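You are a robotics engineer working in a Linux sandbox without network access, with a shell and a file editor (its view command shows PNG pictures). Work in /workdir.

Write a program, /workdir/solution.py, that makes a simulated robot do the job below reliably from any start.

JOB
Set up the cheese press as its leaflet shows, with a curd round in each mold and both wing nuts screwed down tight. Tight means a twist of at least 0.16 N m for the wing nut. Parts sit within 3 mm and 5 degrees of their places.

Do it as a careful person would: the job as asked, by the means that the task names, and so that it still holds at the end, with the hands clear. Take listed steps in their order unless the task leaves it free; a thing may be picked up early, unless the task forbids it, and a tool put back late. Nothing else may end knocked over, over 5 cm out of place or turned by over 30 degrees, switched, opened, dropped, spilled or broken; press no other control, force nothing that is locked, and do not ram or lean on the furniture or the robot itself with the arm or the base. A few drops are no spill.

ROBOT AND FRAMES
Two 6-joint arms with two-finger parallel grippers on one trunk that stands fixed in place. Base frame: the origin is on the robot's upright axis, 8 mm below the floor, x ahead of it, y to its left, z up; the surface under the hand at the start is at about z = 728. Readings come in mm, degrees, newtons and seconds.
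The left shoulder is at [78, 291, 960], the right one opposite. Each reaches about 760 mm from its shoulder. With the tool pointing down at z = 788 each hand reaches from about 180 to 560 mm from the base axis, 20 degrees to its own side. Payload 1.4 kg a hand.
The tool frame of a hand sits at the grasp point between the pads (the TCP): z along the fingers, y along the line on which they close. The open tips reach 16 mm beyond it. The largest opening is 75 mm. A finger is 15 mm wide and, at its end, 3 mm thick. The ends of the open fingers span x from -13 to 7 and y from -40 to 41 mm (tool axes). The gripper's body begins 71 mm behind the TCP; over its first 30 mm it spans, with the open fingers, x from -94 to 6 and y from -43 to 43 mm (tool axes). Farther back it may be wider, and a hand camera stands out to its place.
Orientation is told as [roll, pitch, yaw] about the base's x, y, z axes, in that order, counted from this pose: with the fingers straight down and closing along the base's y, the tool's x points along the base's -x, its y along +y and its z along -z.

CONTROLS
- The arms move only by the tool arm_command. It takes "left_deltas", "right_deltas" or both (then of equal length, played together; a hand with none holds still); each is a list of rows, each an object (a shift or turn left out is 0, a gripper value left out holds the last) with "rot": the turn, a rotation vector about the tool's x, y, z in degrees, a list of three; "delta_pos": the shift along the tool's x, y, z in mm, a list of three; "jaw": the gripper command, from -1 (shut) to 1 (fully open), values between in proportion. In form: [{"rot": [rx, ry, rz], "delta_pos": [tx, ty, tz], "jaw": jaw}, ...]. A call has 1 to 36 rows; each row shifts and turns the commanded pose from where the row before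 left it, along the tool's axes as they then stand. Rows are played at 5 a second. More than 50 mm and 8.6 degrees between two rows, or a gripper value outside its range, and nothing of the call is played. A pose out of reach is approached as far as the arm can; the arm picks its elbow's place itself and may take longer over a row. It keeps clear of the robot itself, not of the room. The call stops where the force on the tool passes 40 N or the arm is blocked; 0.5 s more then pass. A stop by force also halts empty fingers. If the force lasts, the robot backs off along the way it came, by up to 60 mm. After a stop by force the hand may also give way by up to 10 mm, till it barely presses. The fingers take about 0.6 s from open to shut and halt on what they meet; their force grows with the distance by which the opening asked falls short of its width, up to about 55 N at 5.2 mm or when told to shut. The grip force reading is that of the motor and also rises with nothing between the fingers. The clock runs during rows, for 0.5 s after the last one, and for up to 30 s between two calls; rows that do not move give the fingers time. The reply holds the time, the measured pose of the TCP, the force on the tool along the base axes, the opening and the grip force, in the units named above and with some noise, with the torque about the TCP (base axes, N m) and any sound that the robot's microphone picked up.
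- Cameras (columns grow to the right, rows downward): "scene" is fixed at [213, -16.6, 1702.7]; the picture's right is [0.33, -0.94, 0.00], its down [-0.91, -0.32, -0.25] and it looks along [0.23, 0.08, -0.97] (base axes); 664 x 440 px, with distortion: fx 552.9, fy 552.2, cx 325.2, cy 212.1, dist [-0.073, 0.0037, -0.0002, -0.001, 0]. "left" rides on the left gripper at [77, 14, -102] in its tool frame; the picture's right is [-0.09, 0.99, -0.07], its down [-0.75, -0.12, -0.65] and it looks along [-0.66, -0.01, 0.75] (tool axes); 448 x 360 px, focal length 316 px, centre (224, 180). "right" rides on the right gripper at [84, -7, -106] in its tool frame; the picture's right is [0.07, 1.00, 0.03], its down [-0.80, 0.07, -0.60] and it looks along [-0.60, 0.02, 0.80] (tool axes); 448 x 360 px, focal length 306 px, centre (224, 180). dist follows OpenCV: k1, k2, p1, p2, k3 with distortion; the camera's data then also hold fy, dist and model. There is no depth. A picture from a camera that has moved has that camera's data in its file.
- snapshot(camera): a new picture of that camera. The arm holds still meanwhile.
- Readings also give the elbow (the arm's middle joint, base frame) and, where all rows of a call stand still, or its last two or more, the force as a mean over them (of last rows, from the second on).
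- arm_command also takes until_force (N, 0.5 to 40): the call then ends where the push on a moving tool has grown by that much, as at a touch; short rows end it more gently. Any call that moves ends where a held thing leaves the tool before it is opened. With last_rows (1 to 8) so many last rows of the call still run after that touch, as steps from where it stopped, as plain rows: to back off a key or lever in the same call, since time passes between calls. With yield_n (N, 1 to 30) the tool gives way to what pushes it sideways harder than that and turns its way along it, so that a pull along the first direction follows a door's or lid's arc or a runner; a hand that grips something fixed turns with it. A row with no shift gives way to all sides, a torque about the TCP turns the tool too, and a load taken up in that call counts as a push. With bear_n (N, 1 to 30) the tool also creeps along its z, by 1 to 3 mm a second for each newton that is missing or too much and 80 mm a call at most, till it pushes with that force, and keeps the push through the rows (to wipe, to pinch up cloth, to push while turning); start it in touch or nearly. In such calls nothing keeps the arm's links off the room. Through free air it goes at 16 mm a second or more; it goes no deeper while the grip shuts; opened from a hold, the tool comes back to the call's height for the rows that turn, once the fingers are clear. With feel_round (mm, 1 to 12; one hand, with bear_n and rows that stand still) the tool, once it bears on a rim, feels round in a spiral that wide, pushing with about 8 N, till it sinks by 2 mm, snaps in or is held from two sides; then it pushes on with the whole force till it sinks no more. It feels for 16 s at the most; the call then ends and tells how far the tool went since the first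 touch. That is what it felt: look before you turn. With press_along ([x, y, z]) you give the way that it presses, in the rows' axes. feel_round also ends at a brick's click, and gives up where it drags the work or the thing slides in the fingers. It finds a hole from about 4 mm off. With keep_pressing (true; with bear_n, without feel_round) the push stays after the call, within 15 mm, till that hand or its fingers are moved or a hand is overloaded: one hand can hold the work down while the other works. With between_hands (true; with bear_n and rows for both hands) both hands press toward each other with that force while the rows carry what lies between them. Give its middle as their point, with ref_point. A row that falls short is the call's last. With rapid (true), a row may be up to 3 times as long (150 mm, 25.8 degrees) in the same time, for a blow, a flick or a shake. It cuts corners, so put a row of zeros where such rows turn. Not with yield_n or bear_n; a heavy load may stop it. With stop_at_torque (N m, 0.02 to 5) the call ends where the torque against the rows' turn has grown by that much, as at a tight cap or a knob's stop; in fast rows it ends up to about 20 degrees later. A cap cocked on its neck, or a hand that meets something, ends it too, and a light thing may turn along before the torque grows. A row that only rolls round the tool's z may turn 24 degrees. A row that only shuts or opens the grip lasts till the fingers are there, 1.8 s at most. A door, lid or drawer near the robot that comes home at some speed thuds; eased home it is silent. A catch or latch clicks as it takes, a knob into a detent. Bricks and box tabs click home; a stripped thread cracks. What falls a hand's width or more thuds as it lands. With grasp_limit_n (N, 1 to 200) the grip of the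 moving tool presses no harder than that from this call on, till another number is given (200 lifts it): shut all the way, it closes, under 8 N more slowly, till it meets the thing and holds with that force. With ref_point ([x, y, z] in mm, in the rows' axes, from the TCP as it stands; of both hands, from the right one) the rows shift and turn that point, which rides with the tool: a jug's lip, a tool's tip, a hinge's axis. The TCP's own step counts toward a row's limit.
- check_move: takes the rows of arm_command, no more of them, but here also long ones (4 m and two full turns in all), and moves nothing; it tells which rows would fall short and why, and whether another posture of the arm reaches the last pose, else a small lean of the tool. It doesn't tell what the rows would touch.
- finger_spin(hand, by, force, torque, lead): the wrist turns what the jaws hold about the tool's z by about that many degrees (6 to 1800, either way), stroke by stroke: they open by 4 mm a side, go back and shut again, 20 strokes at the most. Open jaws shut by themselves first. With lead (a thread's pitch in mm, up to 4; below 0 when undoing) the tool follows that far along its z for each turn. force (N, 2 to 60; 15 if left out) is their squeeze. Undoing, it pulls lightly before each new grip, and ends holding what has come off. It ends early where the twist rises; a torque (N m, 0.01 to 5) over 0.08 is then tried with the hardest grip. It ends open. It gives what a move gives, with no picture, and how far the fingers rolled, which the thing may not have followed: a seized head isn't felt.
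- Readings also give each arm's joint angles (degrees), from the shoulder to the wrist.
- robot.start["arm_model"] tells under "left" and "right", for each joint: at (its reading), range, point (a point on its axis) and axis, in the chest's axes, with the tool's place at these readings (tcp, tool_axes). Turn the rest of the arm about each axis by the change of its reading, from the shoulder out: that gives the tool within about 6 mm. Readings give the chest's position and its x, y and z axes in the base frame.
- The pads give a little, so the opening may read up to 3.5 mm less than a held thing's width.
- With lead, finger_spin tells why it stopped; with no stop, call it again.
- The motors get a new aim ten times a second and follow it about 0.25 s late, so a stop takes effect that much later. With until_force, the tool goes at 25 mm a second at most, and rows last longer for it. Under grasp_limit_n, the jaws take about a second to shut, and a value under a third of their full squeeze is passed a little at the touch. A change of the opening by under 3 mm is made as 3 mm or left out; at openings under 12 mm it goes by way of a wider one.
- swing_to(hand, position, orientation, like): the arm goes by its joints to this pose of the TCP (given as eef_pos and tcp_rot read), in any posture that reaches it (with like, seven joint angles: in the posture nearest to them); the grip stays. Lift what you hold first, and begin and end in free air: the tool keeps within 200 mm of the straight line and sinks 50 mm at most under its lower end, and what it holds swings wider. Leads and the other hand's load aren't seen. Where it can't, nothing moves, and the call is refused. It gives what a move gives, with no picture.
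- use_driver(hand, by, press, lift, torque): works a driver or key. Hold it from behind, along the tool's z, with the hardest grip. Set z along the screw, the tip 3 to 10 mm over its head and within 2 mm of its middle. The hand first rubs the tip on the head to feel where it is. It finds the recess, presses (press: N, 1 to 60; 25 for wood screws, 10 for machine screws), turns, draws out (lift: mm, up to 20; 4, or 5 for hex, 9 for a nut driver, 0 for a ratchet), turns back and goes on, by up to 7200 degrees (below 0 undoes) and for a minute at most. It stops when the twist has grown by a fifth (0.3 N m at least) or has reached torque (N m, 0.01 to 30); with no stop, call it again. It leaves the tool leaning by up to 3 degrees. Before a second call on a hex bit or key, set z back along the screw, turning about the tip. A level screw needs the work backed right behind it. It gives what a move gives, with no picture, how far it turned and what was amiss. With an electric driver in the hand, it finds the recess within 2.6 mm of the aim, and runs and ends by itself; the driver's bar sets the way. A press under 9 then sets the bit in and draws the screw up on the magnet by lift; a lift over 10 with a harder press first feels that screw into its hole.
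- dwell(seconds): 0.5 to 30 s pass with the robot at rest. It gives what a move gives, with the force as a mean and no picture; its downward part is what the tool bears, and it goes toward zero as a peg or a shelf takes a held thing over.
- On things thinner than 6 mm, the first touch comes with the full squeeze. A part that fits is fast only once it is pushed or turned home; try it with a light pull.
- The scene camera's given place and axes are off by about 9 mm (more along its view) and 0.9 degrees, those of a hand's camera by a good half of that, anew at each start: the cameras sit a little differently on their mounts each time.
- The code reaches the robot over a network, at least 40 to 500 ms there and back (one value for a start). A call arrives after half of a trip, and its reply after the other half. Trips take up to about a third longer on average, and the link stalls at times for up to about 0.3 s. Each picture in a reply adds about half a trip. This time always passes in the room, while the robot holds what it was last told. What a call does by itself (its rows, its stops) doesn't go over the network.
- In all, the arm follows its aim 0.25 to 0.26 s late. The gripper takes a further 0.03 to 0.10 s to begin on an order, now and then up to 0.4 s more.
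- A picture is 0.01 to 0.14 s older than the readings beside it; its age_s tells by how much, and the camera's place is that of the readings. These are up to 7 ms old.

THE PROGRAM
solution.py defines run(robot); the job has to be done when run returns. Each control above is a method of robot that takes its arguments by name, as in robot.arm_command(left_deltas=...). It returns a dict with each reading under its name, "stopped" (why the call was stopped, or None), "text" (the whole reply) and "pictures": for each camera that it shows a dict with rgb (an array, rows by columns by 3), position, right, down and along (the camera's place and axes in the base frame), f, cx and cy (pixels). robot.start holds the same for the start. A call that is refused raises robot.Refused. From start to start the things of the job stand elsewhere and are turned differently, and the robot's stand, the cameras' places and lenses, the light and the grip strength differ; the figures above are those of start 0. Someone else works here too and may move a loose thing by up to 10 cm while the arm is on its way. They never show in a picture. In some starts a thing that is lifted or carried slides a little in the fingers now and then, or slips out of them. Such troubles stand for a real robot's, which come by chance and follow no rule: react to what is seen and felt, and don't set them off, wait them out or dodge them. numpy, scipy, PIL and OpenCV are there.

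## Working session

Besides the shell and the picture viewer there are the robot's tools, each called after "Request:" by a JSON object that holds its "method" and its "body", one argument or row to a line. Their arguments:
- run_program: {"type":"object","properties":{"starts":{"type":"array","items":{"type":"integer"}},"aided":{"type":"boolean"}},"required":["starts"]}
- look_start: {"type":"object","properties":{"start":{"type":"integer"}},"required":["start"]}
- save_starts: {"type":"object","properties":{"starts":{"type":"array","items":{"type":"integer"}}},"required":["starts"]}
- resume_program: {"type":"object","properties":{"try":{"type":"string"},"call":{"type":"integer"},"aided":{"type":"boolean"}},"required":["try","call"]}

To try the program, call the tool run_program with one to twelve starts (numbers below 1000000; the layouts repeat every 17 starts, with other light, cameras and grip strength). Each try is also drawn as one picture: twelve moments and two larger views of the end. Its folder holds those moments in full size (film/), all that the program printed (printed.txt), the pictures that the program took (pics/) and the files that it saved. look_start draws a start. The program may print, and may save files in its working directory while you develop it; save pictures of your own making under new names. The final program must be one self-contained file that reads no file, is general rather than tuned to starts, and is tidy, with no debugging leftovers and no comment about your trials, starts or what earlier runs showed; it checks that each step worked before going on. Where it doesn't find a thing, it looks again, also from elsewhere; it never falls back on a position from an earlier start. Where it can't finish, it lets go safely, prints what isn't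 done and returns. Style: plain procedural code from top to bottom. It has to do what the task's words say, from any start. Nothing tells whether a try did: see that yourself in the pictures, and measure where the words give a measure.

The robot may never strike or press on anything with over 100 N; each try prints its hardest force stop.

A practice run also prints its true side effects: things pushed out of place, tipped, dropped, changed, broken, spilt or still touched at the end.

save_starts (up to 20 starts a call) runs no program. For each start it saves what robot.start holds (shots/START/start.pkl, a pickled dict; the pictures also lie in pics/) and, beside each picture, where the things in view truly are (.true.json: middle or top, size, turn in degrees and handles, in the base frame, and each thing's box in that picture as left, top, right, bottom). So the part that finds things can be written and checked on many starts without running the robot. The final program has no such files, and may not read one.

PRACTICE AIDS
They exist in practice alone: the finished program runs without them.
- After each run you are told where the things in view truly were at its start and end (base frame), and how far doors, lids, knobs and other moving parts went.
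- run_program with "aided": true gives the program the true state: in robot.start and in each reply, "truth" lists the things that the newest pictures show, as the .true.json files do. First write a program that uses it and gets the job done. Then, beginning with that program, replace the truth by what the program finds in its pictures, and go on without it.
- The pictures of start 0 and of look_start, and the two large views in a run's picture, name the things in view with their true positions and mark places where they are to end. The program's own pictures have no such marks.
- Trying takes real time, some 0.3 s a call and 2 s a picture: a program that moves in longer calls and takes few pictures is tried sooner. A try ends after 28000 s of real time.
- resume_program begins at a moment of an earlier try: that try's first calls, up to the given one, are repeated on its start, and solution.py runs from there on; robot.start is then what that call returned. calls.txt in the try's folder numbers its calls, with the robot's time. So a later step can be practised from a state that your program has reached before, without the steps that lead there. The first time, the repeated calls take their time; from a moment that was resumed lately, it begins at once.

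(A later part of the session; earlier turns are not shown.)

```bash
cd /workdir; ls; ls src dev; wc -l src/*; ls runs
```

```text
dev
pics
runs
shots
solution.py
src
start0
dev:
ba.py
ba1.pkl
ba12.pkl
ba15.pkl
ba2.py
ba3.py
ba7.pkl
build.py
cache
cal1.pkl
cal12.pkl
cal15.pkl
cal7.pkl
ck.py
common.py
dims.py
dims2.py
e1.py
ed.py
kin.py
lib.py
logf.py
m0.png
m1.png
m2.png
mont.py
rec.py
rp.py
sh.py
t1.py
t10.py
t11.py
t12.py
t13.py
t14.py
t15.pkl
t15.py
t16.py
t17.py
t2.py
t3.py
t4.py
t5.py
t6.py
t7.py
t8.py
t9.py
tr.py
v.png
v1.png
v102.png
v108.png
v15.pkl
x1.py
x2.py
x3.py
x4.py
x5.py
x6.py
x7.py

src:
p1_kin.py
p2_cam.py
p3_shape.py
p4_move.py
p5_find.py
p6_plan.py
p7_act.py
p8_set.py
  179 src/p1_kin.py
  196 src/p2_cam.py
  251 src/p3_shape.py
  150 src/p4_move.py
  221 src/p5_find.py
  228 src/p6_plan.py
  291 src/p7_act.py
  122 src/p8_set.py
 1638 total
002_start1
003_start0
004_start0
006_start1
007_start1
007_start12
007_start15
007_start7
008_start15
009_start15
010_start102
010_start103
010_start104
010_start105
010_start106
010_start107
010_start108
010_start109
010_start110
010_start111
010_start112
010_start113
011_start105
012_start105
013_start102
013_start108
013_start109
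014_start102
014_start107
014_start109
015_start102
016_start102
017_start102
018_start102
019_start102
020_start102
021_start102
022_start102
023_start102
```

```bash
cd /workdir; cat src/p1_kin.py src/p2_cam.py
```

```text
"""Sets up the cheese press: pan, curds, molds, followers, bar, springs, washers, wing nuts.

Lengths are in mm, angles in degrees; poses are 4 x 4 matrices in the robot's base frame.
"""
import itertools

import cv2
import numpy as np
from numpy.linalg import inv, norm
from scipy import ndimage
from scipy.linalg import block_diag
from scipy.spatial.distance import cdist

# ---------------------------------------------------------------- geometry

X, Y, Z = np.eye(3)
DOWN = np.diag([-1.0, 1.0, -1.0])


def turn(vector):
    return cv2.Rodrigues(np.radians(np.asarray(vector, float)))[0]


def turn_of(rotation):
    return np.degrees(cv2.Rodrigues(np.ascontiguousarray(rotation))[0].ravel())


def frame(place=(0, 0, 0), rotation=np.eye(3)):
    pose = np.eye(4)
    pose[:3, :3], pose[:3, 3] = rotation, place
    return pose


def carry(pose, points):
    return points @ np.swapaxes(pose[..., :3, :3], -1, -2) + pose[..., None, :3, 3]


def point(pose, local):
    return pose[:3, :3] @ local + pose[:3, 3]


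def unit(vectors):
    return vectors / np.maximum(norm(vectors, axis=-1, keepdims=True), 1e-9)


def cross(a, b):
    return a[..., [1, 2, 0]] * b[..., [2, 0, 1]] - a[..., [2, 0, 1]] * b[..., [1, 2, 0]]


def dot(a, b):
    return np.einsum('...i,...i->...', a, b)


def heading(vector):
    return np.degrees(np.arctan2(vector[1], vector[0]))


def tilt(pose):
    return np.degrees(np.arccos(np.clip(pose[2, 2], -1, 1)))


def wrap(angle, period=360):
    return (angle + period / 2) % period - period / 2


# ---------------------------------------------------------------- the arms' kinematics

HANDS = ('left', 'right')
OTHER = {'left': 'right', 'right': 'left'}
SIDE = {'left': 1, 'right': -1}
JOINT_AXES = (2, 1, 1, 1, 0, 2)
LINKS = np.array([[20, 0, 0], [0, 0, 264], [245, 0, 60], [0, 0, -74], [0, 0, 0], [-44, 0, -166.3]])
LOWEST = np.array([-148, -88, -88, -178, -88, -118])
HIGHEST = np.array([148, 118, 85, -2, 88, 118])
LINK_MASSES = np.array([0, 1.47, 0.98, 0.47, 0.4, 0.7])
LINK_CENTRES = np.array([[0, 0, 0], [0, 0, 132], [120, 0, 54], [0, 0, -55], [0, 0, -5], [0, 0, -70]])
GEAR_LAG = np.array([0.09, 0.05, 0.04, 0.05, 0.06, 0.09])
# What an arm's calibration holds: joint zeros (6), the camera's shift and turn on its bracket
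# (6), the joints' flex per N m (6) and play (6) under its weight, and its foot's shift (3).
CALIBRATION = np.r_[0, -.6, .5, 0, 0, 0, np.zeros(6), 0, .045, .03, .28, .6, 0, 0, .07, .06, .12, .1, 0,
                    0, 0, 0]
CALIBRATION_SPREAD = np.r_[1.2, .5, .5, 3, 3, 3, 4, 4, 8, .35, .35, .35,
                           1e-3, .015, .02, .1, .3, 1e-3, 1e-3, .02, .02, .05, .04, 1e-3, 3, 3, 3]
JOINT_SCATTER = np.array([0.1, 0.04, 0.04, 0.05, 0.08, 0.12])

ARMS = {}
WORLD = {}


def shoulder(hand):
    return np.array([60, 300 * SIDE[hand], 960.1])


def chain(hand, angles, foot=np.eye(4)):
    """The poses of the six links and of the tool, for one or many sets of joint angles."""
    angles = np.radians(angles)
    pose, poses = foot @ frame(shoulder(hand)), []
    for joint, axis in enumerate(JOINT_AXES):
        a, b = (axis + 1) % 3, (axis + 2) % 3
        step = np.zeros(angles.shape[:-1] + (4, 4)) + np.eye(4)
        step[..., a, a] = step[..., b, b] = np.cos(angles[..., joint])
        step[..., b, a] = np.sin(angles[..., joint])
        step[..., a, b] = -step[..., b, a]
        poses.append(pose @ step)
        pose = poses[-1] @ frame(LINKS[joint])
    return poses + [pose @ frame(rotation=DOWN)]


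def forward(hand, angles):
    return chain(hand, angles)[-1]


def inverse(hand, tool):
    """The joint angles for one or many tool poses; NaN where the arm is too short."""
    rotation = tool[..., :3, :3] @ DOWN
    wrist = tool[..., :3, 3] - rotation @ LINKS[5] - shoulder(hand)
    swing = np.arctan2(wrist[..., 1], wrist[..., 0])
    c, s = np.cos(swing)[..., None], np.sin(swing)[..., None]
    out = c * rotation[..., 0, :] + s * rotation[..., 1, :]
    across = c * rotation[..., 1, :] - s * rotation[..., 0, :]
    pitch = np.arctan2(out[..., 2], rotation[..., 2, 2])
    x = np.hypot(wrist[..., 0], wrist[..., 1]) - LINKS[0, 0] - LINKS[3, 2] * np.sin(pitch)
    z = wrist[..., 2] - LINKS[3, 2] * np.cos(pitch)
    upper, fore = norm(LINKS[1]), norm(LINKS[2])
    cosine = (x * x + z * z - upper ** 2 - fore ** 2) / (2 * upper * fore)
    bend = np.arccos(np.where(abs(cosine) <= 1, cosine, np.nan))
    lift = np.arctan2(x, z) - np.arctan2(fore * np.sin(bend), upper + fore * cosine)
    elbow = bend - np.arctan2(LINKS[2, 0], LINKS[2, 2])
    return np.degrees(np.stack([swing, lift, elbow, pitch - lift - elbow,
                                -np.arcsin(np.clip(across[..., 2], -1, 1)),
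                                np.arctan2(across[..., 0], across[..., 1])], -1))


def jacobian(links, place):
    """Shift of a point on the tool (mm) and turn of the tool (degrees) per degree of each joint."""
    axes = np.array([link[:3, axis] for link, axis in zip(links, JOINT_AXES)])
    arms = place - np.array([link[:3, 3] for link in links[:6]])
    return np.vstack([np.radians(cross(axes, arms)).T, axes.T])


def joint_error_terms(hand, angles):
    """The matrix that turns a calibration into true minus read joint angles at this posture."""
    links = chain(hand, angles)
    torque = np.zeros(6)
    for k in range(1, 6):
        rise = jacobian(links, point(links[k], LINK_CENTRES[k]))[2, :k + 1]
        torque[:k + 1] -= 9.81e-3 * LINK_MASSES[k] * np.degrees(rise)
    return np.hstack([np.eye(6), np.zeros((6, 6)), np.diag(torque), np.diag(np.tanh(torque / 0.05)), np.zeros((6, 3))])


def foot_error(hand):
    return WORLD['level'] @ frame(ARMS[hand]['calibration'][24:27])


def true_angles(hand, read, way=0):
    return read + joint_error_terms(hand, read) @ ARMS[hand]['calibration'] - GEAR_LAG * way


def motor_angles(hand, true):
    guess = true - ARMS[hand]['calibration'][:6]
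    return guess + true - true_angles(hand, guess)


def read_pose(reply, hand):
    roll, pitch, yaw = reply[hand + '_tcp_rot']
    return frame(reply[hand + '_eef_pos'], turn(Z * yaw) @ turn(Y * pitch) @ turn(X * roll) @ DOWN)


def read_angles(reply, hand):
    """The motors' angles, made finer than their rounding with the help of the tool's reading."""
    j, side = reply[hand + '_joint angles'], SIDE[hand]
    angles = np.array([-side * j[0], j[1], j[3] - 90, j[4] - 90, side * (j[5] - 90), side * j[6]])
    links = chain(hand, angles)
    place = links[-1][:3, 3]
    slope = jacobian(links, place)[:3]
    return angles + slope.T @ np.linalg.solve(slope @ slope.T + 4 * np.eye(3),
                                              reply[hand + '_eef_pos'] - place)


# ---------------------------------------------------------------- pictures and calibration

# Cross-sections of the finger on the +y side: z, least and most x, y of its pad and of its back.
FINGER = np.array([[16, 0, 6.5, 0, 2.6], [0, -12, 6, 0.1, 7], [-20, -27, 5.5, 0.3, 16],
                   [-40, -51, 5, 0.6, 24], [-52, -85, 5, 0.8, 26], [-62, -92, 5, 1, 28]])
FINGER_TIP = np.array([4.5, 1.5, 15.2])
SLIDE = np.array(list(itertools.product((-94, 2), (-48, 48), (-62, -86))), float)


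def finger_sections(width):
    """The corners of the fingers' cross-sections: side, section, corner, xyz."""
    z, least, most, pad, back = FINGER.T
    corners = np.array([[most, pad, z], [most - back / 8, back, z], [least, back, z], [least, pad, z]])
    corners = corners.transpose(2, 0, 1) + Y * width / 2
    return np.array([corners, corners * [1, -1, 1]])


def camera_pose(picture):
    u, _, v = np.linalg.svd(np.array([picture['right'], picture['down'], picture['along']]).T)
    return frame(picture['position'], u @ v)


def project(view, points):
    local = (points - view['pose'][:3, 3]) @ view['pose'][:3, :3]
    depth = np.maximum(local[..., 2], 1)
    return local[..., :2] / depth[..., None] * view['f'] + view['centre'], depth


def rays(view, pixels):
    flat = (np.asarray(pixels, float) - view['centre']) / view['f']
    return unit(np.c_[flat, np.ones(len(flat))]) @ view['pose'][:3, :3].T


def sample(image, pixels):
    """The image's values at an array (rows, columns, 2) of places; zero outside of it."""
    return cv2.remap(image, pixels.astype(np.float32), None, cv2.INTER_LINEAR)


def mount(hand):
    fix = ARMS[hand]['calibration']
    return ARMS[hand]['mount'] @ frame(fix[6:9], turn(fix[9:12]))


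def locate_camera(view):
    links = chain(view['hand'], true_angles(view['hand'], view['angles'], view['way']) + view['slack'], foot_error(view['hand']))
    view['tool'] = links[-1]
    view['pose'] = links[-1] @ mount(view['hand'])
    view['jacobian'] = jacobian(links, view['pose'][:3, 3])


def gripper_free(view):
    """1 where the grippers leave the view free."""
    free = np.zeros(view['rgb'].shape[:2], np.uint8)
    free[1:-1, 1:-1] = 1
    for tool, width in ((view['tool'], view['width']), view['other']):
        pieces = [side[k:k + 2].reshape(-1, 3) for side in finger_sections(width) for k in range(len(FINGER) - 1)]
        for piece in pieces + [SLIDE]:
            outline, depth = project(view, carry(tool, piece))
            if depth.min() > 10:
                cv2.fillConvexPoly(free, cv2.convexHull(outline.round().astype(np.int32)), 0)
    return cv2.erode(free, np.ones((5, 5))).astype(np.float32)


def edge_field(rgb, free):
    """Each pixel's colour gradient in units of the grain, as a vector at twice its angle."""
    smooth = np.log(cv2.GaussianBlur(rgb.astype(np.float32), (0, 0), 0.6) + 40)
    gx, gy = cv2.Scharr(smooth, -1, 1, 0) / 32, cv2.Scharr(smooth, -1, 0, 1) / 32
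    field = np.dstack([dot(gx, gx) - dot(gy, gy), 2 * dot(gx, gy)])
    strength = np.sqrt(norm(field, axis=2)) + 1e-6
    return field / strength[..., None] / np.float32(2 * np.percentile(strength[free > 0], 35) + 0.012)


def prepare_view(view):
    locate_camera(view)
    view['free'] = gripper_free(view)
    view['colour'] = np.log(cv2.GaussianBlur(view['rgb'].astype(np.float32), (0, 0), 1.0) + 10)
    view['edges'] = edge_field(view['rgb'], view['free'])


def make_view(hand, picture, angles, way, width):
    exact = inverse(hand, camera_pose(picture) @ inv(ARMS[hand]['mount']))
    view = dict(hand=hand, rgb=np.asarray(picture['rgb'], np.uint8), f=picture['f'],
                centre=np.array([picture['cx'], picture['cy']]) - 0.5, way=way, width=width,
                angles=exact if abs(exact - angles).max() < 3 else angles, slack=np.zeros(6),
                other=(ARMS[OTHER[hand]]['tool'], ARMS[OTHER[hand]]['width']))
    prepare_view(view)
    return view


def finger_tips(views):
    """Where the two open finger tips show in a hand's pictures, and the mask of the gripper."""
    stack = np.array([view['rgb'].max(2) for view in views], np.float32)
    light = cv2.GaussianBlur(np.sort(stack, 0)[-max(len(views) // 2, 1):].mean(0), (0, 0), 0.6)
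    level = cv2.threshold(light.astype(np.uint8), 0, 255, cv2.THRESH_OTSU)[0]
    labels, _ = ndimage.label(light < level)
    gripper = np.isin(labels, labels[-40:][labels[-40:] > 0])
    fine = cv2.resize(light, None, fx=4, fy=4, interpolation=cv2.INTER_CUBIC) < level
    fine &= np.kron(ndimage.binary_dilation(gripper), np.ones((4, 4), bool))
    dark = (np.argwhere(fine)[:, ::-1] - 1.5) / 4
    view, tips = views[0], []
    for side in (1, -1):
        tip = (FINGER_TIP + Y * view['width'] / 2) * [1, side, 1]
        guess, back = project(view, carry(view['tool'], np.array([tip, tip + [-8, 3 * side, -20]])))[0]
        near = dark[norm(dark - guess, axis=1) < 60]
        reach = (near - guess) @ unit(guess - back)
        if len(near) and reach.max() < 45:
            tips.append((tip, near[reach > reach.max() - 3].mean(0)))
    return tips, gripper


def match_features(views, gap, ratio):
    """Pairs of like features in two pictures whose rays pass within gap of each other."""
    pairs = []
    for (i, a), (j, b) in itertools.combinations(enumerate(views), 2):
        if min(len(a['spots']), len(b['spots'])) < 5:
            continue
        likeness = a['looks'] @ b['looks'].T
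        first, second = np.arange(len(likeness)), likeness.argmax(1)
        rival, best = np.partition(likeness, -2, axis=1)[:, -2:].T
        ray_a, ray_b = rays(a, a['spots']), rays(b, b['spots'][second])
        between, normal = b['pose'][:3, 3] - a['pose'][:3, 3], cross(ray_a, ray_b)
        far = dot(cross(between, ray_b), normal) / np.maximum(dot(normal, normal), 1e-9)
        good = ((likeness.argmax(0)[second] == first) & (1 - best < ratio ** 2 * (1 - rival))
                & (abs(unit(normal) @ between) < gap) & (far > 80))
        if good.sum() >= 4:
            pairs.append((i, j, a['spots'][good], b['spots'][second[good]]))
    return pairs


def adjust_calibration(views, pairs, tips, tolerance):
    """One least squares step that brings matched rays together and the finger tips into place."""
    size = len(CALIBRATION)
    spread = np.r_[CALIBRATION_SPREAD, CALIBRATION_SPREAD, np.tile(JOINT_SCATTER, len(views))]
    state = np.concatenate([ARMS[hand]['calibration'] - CALIBRATION for hand in HANDS]
                           + [view['slack'] for view in views])
    curvature, pull = np.diag(spread ** -2), state / spread ** 2
    motion = np.zeros((len(views), 6, len(state)))
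    for k, view in enumerate(views):
        at = size * HANDS.index(view['hand'])
        motion[k, :, at:at + size] = view['jacobian'] @ joint_error_terms(view['hand'], view['angles'])
        motion[k, :, at + 6:at + 12] = np.kron(np.eye(2), view['pose'][:3, :3])
        motion[k, :3, at + 24:at + 27] = np.eye(3)
        motion[k, :, 2 * size + 6 * k:2 * size + 6 * k + 6] = view['jacobian']
    agreeing = 0
    for i, j, spots_a, spots_b in pairs:
        a, b = rays(views[i], spots_a), rays(views[j], spots_b)
        between, normal = views[i]['pose'][:3, 3] - views[j]['pose'][:3, 3], cross(a, b)
        turn_a, turn_b = cross(a, cross(b, between)), cross(b, cross(between, a))
        pixels = views[i]['f'] / np.sqrt(dot(turn_a, turn_a) + dot(turn_b, turn_b))
        miss = normal @ between * pixels
        shift = normal - np.outer(normal @ between, between) / (between @ between)
        slope = np.c_[shift, np.radians(turn_a), -shift, np.radians(turn_b)] * pixels[:, None]
        weighted = slope.T * 4 / tolerance ** 2 / (1 + (miss / tolerance) ** 2) ** 2
        both = np.vstack([motion[i], motion[j]])
        curvature += both.T @ (weighted @ slope) @ both
        pull += both.T @ (weighted @ miss)
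        agreeing += (abs(miss) < 1).sum()
    for k, tip, pixel in tips:
        view = views[k]
        local = point(inv(mount(view['hand'])), tip)
        lens = np.c_[np.eye(2), -local[:2] / local[2]] * view['f'] / local[2]
        slope = np.zeros((2, len(state)))
        at = size * HANDS.index(view['hand'])
        slope[:, at + 6:at + 12] = np.c_[-lens, np.radians(cross(lens, local))]
        miss = local[:2] / local[2] * view['f'] + view['centre'] - pixel
        curvature += slope.T @ slope * 2
        pull += slope.T @ miss * 2
    state -= np.linalg.solve(curvature, pull)
    for k, hand in enumerate(HANDS):
        ARMS[hand]['calibration'] = CALIBRATION + state[k * size:(k + 1) * size]
    for view, slack in zip(views, state[2 * size:].reshape(-1, 6)):
        view['slack'] = slack
        locate_camera(view)
    return agreeing


def calibrate(views):
    """Finds the joints' zeros and the cameras' mounts from overlapping pictures of the room."""
    sift, tips = cv2.SIFT_create(900, 3, 0.01), []
    for hand in HANDS:
        own = [k for k, view in enumerate(views) if view['hand'] == hand]
        found, gripper = finger_tips([views[k] for k in own])
        tips += [(own[0], tip, pixel) for tip, pixel in found]
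        room = (~ndimage.binary_dilation(gripper, iterations=5)).astype(np.uint8)
        for k in own:
            spots, looks = sift.detectAndCompute(cv2.cvtColor(views[k]['rgb'], cv2.COLOR_RGB2GRAY), room)
            views[k]['spots'] = np.array([spot.pt for spot in spots]) - 0.25
            views[k]['looks'] = np.sqrt(looks / looks.sum(1, keepdims=True)) if spots else None
    for gap, ratio, tolerances in ((60, 0.75, (40, 30, 20, 14, 10, 7, 5, 3, 2)),
                                   (6, 0.9, (3, 2, 1.5, 1, 1, 1))):
        pairs = match_features(views, gap, ratio)
        for tolerance in tolerances:
            agreeing = adjust_calibration(views, pairs, tips, tolerance)
    return agreeing
```

```bash
cd /workdir; cat src/p3_shape.py
```

```text
# ---------------------------------------------------------------- the parts' shapes

def circle(radius, x=0.0):
    return dict(radius=radius, centre=np.array([x, 0.0]))


def polygon(corners):
    corners = np.array(corners, float)
    normals = unit(np.roll(corners, -1, 0) - corners) @ [[0, -1], [1, 0]]
    normals *= np.sign(dot(normals, corners - corners.mean(0)))[:, None]
    return dict(corners=corners, normals=normals, levels=dot(normals, corners))


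def rectangle(length, width):
    return polygon(np.array([[1, 1], [-1, 1], [-1, -1], [1, -1]]) * [length / 2, width / 2])


def solid(section, low, high, holes=(), rotation=np.eye(3), creases=True):
    """A section with holes, drawn out from low to high along the z axis of rotation."""
    return dict(section=section, low=low, high=high, holes=holes, rotation=rotation, creases=creases)


def along_section(section, spacing):
    """Points round a section and the direction in which it runs at each."""
    if 'radius' in section:
        angle = np.linspace(0, 2 * np.pi, max(12, int(6.3 * section['radius'] / spacing)), endpoint=False)
        out = np.c_[np.cos(angle), np.sin(angle)]
        return section['centre'] + out * section['radius'], out @ [[0, 1], [-1, 0]]
    places, ways = [], []
    for a, b in zip(section['corners'], np.roll(section['corners'], -1, 0)):
        count = max(1, round(norm(b - a) / spacing))
        places += [a + (b - a) * (k + 0.5) / count for k in range(count)]
        ways += [unit(b - a)] * count
    return np.array(places), np.array(ways)


def shape(spacing, *solids):
    """Edge samples (place, direction, radius of a cylinder's outline) and surface points of solids."""
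    edges, skin = [], []
    for piece in solids:
        low, high, rotation = piece['low'], piece['high'], piece['rotation']
        count = max(1, round((high - low) / spacing))
        heights = low + (high - low) * (np.arange(count) + 0.5) / count
        section, rows = piece['section'], []
        for outline, z in itertools.product((section, *piece['holes']), (low, high)):
            rows += [(*place, z, *way, 0, 0) for place, way in zip(*along_section(outline, spacing))]
        if 'radius' in section:
            rows += [(*section['centre'], z, *Z, side * section['radius']) for z in heights for side in (1, -1)]
        elif piece['creases']:
            rows += [(*corner, z, *Z, 0) for z in heights for corner in section['corners']]
        edges.append(np.array(rows) @ block_diag(rotation, rotation, 1).T)
        skin += [rotation @ [*place, z] for place in along_section(section, 9)[0]
                 for z in np.linspace(low, high, 2 + int((high - low) / 12))]
    skin = np.array(skin)
    middle = (skin.min(0) + skin.max(0)) / 2
    return dict(solids=solids, edges=np.vstack(edges), skin=skin, middle=middle,
                height=skin[:, 2].max(), reach=norm(skin - middle, axis=1).max() + 3)


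ROD_X, ROD_RADIUS, ROD_TOP, BASE_TOP = 84.4, 3.3, 171.5, 25.0
SEAT_X, SEAT_TOP, PAN_FLOOR, PAN_RIM = 33.8, 7.0, 3.0, 14.5
WING = np.array([[7.5, 1.5], [15.5, 7], [20.1, 14.5], [19.5, 19.5], [14.5, 20.3], [7.5, 12]])
UPRIGHT_PLATE = np.array([X, Z, -Y]).T
SHAPES = {
    'board': shape(12, solid(rectangle(550, 338), -12, -1.2, creases=False)),
    'base': shape(7, solid(rectangle(210.2, 99), 0, BASE_TOP),
                  *[solid(circle(ROD_RADIUS, x), BASE_TOP, ROD_TOP) for x in (ROD_X, -ROD_X)]),
    'pan': shape(6, solid(rectangle(144, 75), 0, PAN_RIM, [rectangle(138.4, 69.4)], creases=False),
                 solid(rectangle(138.4, 69.4), 1, PAN_FLOOR, creases=False),
                 *[solid(circle(radius, x), top - 0.4, top) for x in (SEAT_X, -SEAT_X)
                   for radius, top in ((24.6, PAN_FLOOR + 0.8), (23, SEAT_TOP))],
                 *[solid(circle(9.5, x), 0, 21.3, [circle(4.5, x)]) for x in (ROD_X, -ROD_X)]),
    'bar': shape(6, solid(rectangle(201.5, 30.6), 0, 17.4, [circle(4.5, x) for x in (ROD_X, -ROD_X)])),
    'curd': shape(5, solid(circle(23), 2.6, 33.8), solid(circle(20.4), 0, 36.4)),
    'mold': shape(5, solid(circle(27.8), 0, 57.6, [circle(25.6)])),
    'follower': shape(4, solid(circle(23.75), 0, 7.7), solid(circle(11), 7.7, 39.6)),
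    'spring': shape(3, solid(circle(8.2), 0.4, 24.7, [circle(5.5)])),
    'washer': shape(3, solid(circle(12), 0, 8.7, [circle(4.6)])),
    'nut': shape(2.5, solid(circle(7.8), 0, 10.5, [circle(4)]),
                 *[solid(polygon(WING * [side, 1]), -1.4, 1.4, rotation=UPRIGHT_PLATE, creases=False)
                   for side in (1, -1)]),
}


def new_thing(kind, pose):
    return dict(kind=kind, pose=pose, size=np.full(3, WORLD['scale']), score=0.0)


def sized(thing):
    """The thing's pose with its scale, and with the squash that fingers give a soft thing."""
    return thing['pose'] @ thing.get('squash', np.eye(4)) * np.r_[thing['size'], 1]


def middle(thing):
    return point(sized(thing), SHAPES[thing['kind']]['middle'])


def section_distance(section, places):
    if 'radius' in section:
        return norm(places - section['centre'], axis=-1) - section['radius']
    return (places @ section['normals'].T - section['levels']).max(-1)


def distance(thing, points):
    """How far each point is from the thing; below zero inside it."""
    local, least = carry(inv(sized(thing)), points), np.inf
    for piece in SHAPES[thing['kind']]['solids']:
        p = local @ piece['rotation']
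        flat = section_distance(piece['section'], p[..., :2])
        for hole in piece['holes']:
            flat = np.maximum(flat, -section_distance(hole, p[..., :2]))
        tall = np.maximum(piece['low'] - p[..., 2], p[..., 2] - piece['high'])
        least = np.minimum(least, np.where((flat > 0) & (tall > 0), np.hypot(flat, tall), np.maximum(flat, tall)))
    return least


def section_span(section, start, way):
    """Where lines enter and leave a section, in multiples of way."""
    if 'radius' in section:
        start = start - section['centre']
        a, b = dot(way, way) + 1e-12, dot(start, way)
        half = np.sqrt(np.maximum(b * b - a * (dot(start, start) - section['radius'] ** 2), 0))
        return (-b - half) / a, (-b + half) / a
    rate = way @ section['normals'].T + 1e-12
    meet = (section['levels'] - start @ section['normals'].T) / rate
    return np.where(rate < 0, meet, -1e6).max(-1), np.where(rate > 0, meet, 1e6).min(-1)


def hides(thing, points, eyes):
    """Whether the thing stands between each point and its eye."""
    back = inv(sized(thing))
    start = carry(back, points)
    way = carry(back, eyes) - start
    length, inside = norm(way, axis=-1), 0
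    for piece in SHAPES[thing['kind']]['solids']:
        p, w = start @ piece['rotation'], way / length[..., None] @ piece['rotation'] + 1e-12
        a, b = (piece['low'] - p[..., 2]) / w[..., 2], (piece['high'] - p[..., 2]) / w[..., 2]
        first, last = np.maximum(np.minimum(a, b), 0), np.minimum(np.maximum(a, b), length)
        for section in (piece['section'], *piece['holes']):
            enter, leave = section_span(section, p[..., :2], w[..., :2])
            through = np.maximum(np.minimum(leave, last) - np.maximum(enter, first), 0)
            inside = inside + (through if section is piece['section'] else -through)
    return inside > 0.6


# ---------------------------------------------------------------- fitting shapes to pictures

def visible_edges(thing, views, others):
    """The thing's edge samples that show: view number, place and direction in the thing's frame."""
    pose, edges = sized(thing), SHAPES[thing['kind']]['edges']
    eyes = np.array([view['pose'][:3, 3] for view in views])
    to_eye = carry(inv(pose), eyes)[:, None] - edges[:, :3]
    sideways = cross(edges[:, 3:6], to_eye)
    lean = np.minimum(abs(edges[:, 6:]) / (norm(sideways, axis=-1, keepdims=True) + 1e-9), 1)
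    local = edges[:, :3] + (unit(sideways) * edges[:, 6:] * np.sqrt(1 - lean ** 2)
                            + unit(cross(sideways, edges[:, 3:6])) * abs(edges[:, 6:]) * lean)
    points = carry(pose, local)
    shown = np.array([sample(view['free'], project(view, p[None])[0])[0] > 0.9 for view, p in zip(views, points)])
    number, index = np.nonzero(shown & (lean[..., 0] < 0.8) & (norm(sideways, axis=-1) > 0.1 * norm(to_eye, axis=-1)))
    keep = ~hides(thing, points[number, index], eyes[number])
    centre = middle(thing)
    for other in others:
        away = middle(other) - centre
        aside = norm(cross(unit(eyes - centre), away), axis=1).min()
        if other is not thing and aside < SHAPES[thing['kind']]['reach'] + SHAPES[other['kind']]['reach']:
            keep &= ~hides(other, points[number, index], eyes[number])
    return number[keep], local[number[keep], index[keep]], edges[index[keep], 3:6]


def find_edges(views, number, points, ways, reach):
    """Looks to both sides of each edge sample for an edge in its picture.

    Gives how many pixels off the edge lies, how clear it is (0 to 1), and the pixels per mm
    by which a shift of the sample moves it toward that side.
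    """
    poses = np.array([view['pose'] for view in views])[number]
    focal = np.array([view['f'] for view in views])[number, None]
    local = np.einsum('ni,nij->nj', points - poses[:, :3, 3], poses[:, :3, :3])
    depth = np.maximum(local[:, 2:], 1)
    plane = cross(local, np.einsum('ni,nij->nj', ways, poses[:, :3, :3]))
    plane /= norm(plane[:, :2], axis=1, keepdims=True) + 1e-9
    normal = plane[:, :2]
    steps = np.arange(-np.ceil(reach) - 1, np.ceil(reach) + 2)
    pixels = (local[:, :2] / depth * focal)[:, None] + steps[:, None] * normal[:, None]
    field = np.zeros(pixels.shape, np.float32)
    for k in np.unique(number):
        at = pixels[number == k] + views[k]['centre']
        field[number == k] = sample(views[k]['edges'], at) * sample(views[k]['free'], at)[..., None]
    response = dot(field, np.c_[normal[:, 0] ** 2 - normal[:, 1] ** 2, 2 * normal[:, 0] * normal[:, 1]][:, None])
    before, here, after = response[:, :-2], np.maximum(response[:, 1:-1], 0), response[:, 2:]
    clear = here ** 2 / (here ** 2 + 1) * here ** 2 / (dot(field, field)[:, 1:-1] + 1e-9)
    clear *= (here > before) & (here >= after)
    best = np.arange(len(points)), (clear * np.exp(-(steps[1:-1] / reach) ** 2)).argmax(1)
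    bend = np.maximum(2 * here[best] - before[best] - after[best], 1e-6)
    offset = steps[1:-1][best[1]] + np.clip((after[best] - before[best]) / (2 * bend), -0.5, 0.5)
    return offset, clear[best], np.einsum('nij,nj->ni', poses[:, :3, :3], plane) * focal / depth


def freedom(shift, rise, lean, spin, grow=1e-5):
    """How far a fit may move a thing: a covariance of its shift, turn and three scales."""
    return block_diag(np.diag(np.square([shift, shift, rise, lean, lean, spin])),
                      grow ** 2 * np.ones((3, 3)) + 1e-10 * np.eye(3))


def fit(things, freedoms, views, reaches=(8, 6, 4, 3, 2, 2), slack=1.0, others=()):
    """Moves the things till their edges lie on those of the pictures, and scores them.

    Each camera may be off by slack mm (one number, or one for each view). A thing's entry
    'rides' names an earlier thing that it is fixed to.
    """
    count = 9 * len(things)
    slack, eyes = np.ones(len(views)) * slack, np.array([view['pose'][:3, 3] for view in views])
    prior = block_diag(*map(inv, freedoms), np.diag(np.repeat(np.c_[slack, np.minimum(slack, 1) / 4], 3) ** -2.0))
    state = np.zeros(len(prior))
    lead = [next((j for j, t in enumerate(things) if t is thing.get('rides')), k) for k, thing in enumerate(things)]
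    for round_number, reach in enumerate((*reaches, 2)):
        if round_number % 3 == 0 or round_number == len(reaches):
            samples = [visible_edges(thing, views, [*things, *others]) for thing in things]
        slopes, offsets, clears = [], [], []
        pivots = [middle(things[k]) for k in lead]
        for thing, k, pivot, (number, local, ways) in zip(things, lead, pivots, samples):
            pose = sized(thing)
            points = carry(pose, local)
            shift, rotation = state[count:].reshape(-1, 2, 3)[number].transpose(1, 0, 2)
            seen = points + shift + np.radians(cross(rotation, points - eyes[number]))
            offset, clear, pull = find_edges(views, number, seen, ways @ pose[:3, :3].T, reach)
            slope = np.zeros((len(points), len(state)))
            slope[:, 9 * k:9 * k + 9] = np.c_[pull, np.radians(cross(points - pivot, pull)), pull @ pose[:3, :3] * local]
            slope[np.arange(len(points))[:, None], count + 6 * number[:, None] + np.arange(6)] = \
                np.c_[pull, np.radians(cross(points - eyes[number], pull))]
            slopes.append(slope), offsets.append(offset), clears.append(clear)
            support = clear * np.exp(-(offset / np.maximum(1.2, 0.8 * norm(pull, axis=1))) ** 2)
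            thing['shown'] = np.bincount(number, minlength=len(views))
            thing['scores'] = np.bincount(number, support, len(views)) / (thing['shown'] + 2)
            thing['score'] = support.sum() / (len(support) + 10)
        if round_number == len(reaches):
            for view, (shift, rotation) in zip(views, state[count:].reshape(-1, 2, 3)):
                view['fitted'] = frame(view['pose'][:3, 3] - shift, turn(-rotation) @ view['pose'][:3, :3])
            return
        slope, offset, clear = np.vstack(slopes), np.concatenate(offsets), np.concatenate(clears)
        step = np.zeros(len(state))
        for tolerance in (reach, reach / 2, reach / 3):
            weighted = slope.T * clear / (1 + ((offset - slope @ step) / tolerance) ** 2) ** 2 / (1 + tolerance ** 2)
            step = np.linalg.solve(weighted @ slope + prior, weighted @ offset - prior @ state)
        state += step
        for thing, k, pivot in zip(things, lead, pivots):
            shift, rotation, grow = step[9 * k:9 * k + 9].reshape(3, 3)
            thing['pose'] = frame(pivot + shift, turn(rotation)) @ frame(-pivot) @ thing['pose']
            thing['size'] = thing['size'] * (1 + grow)
```

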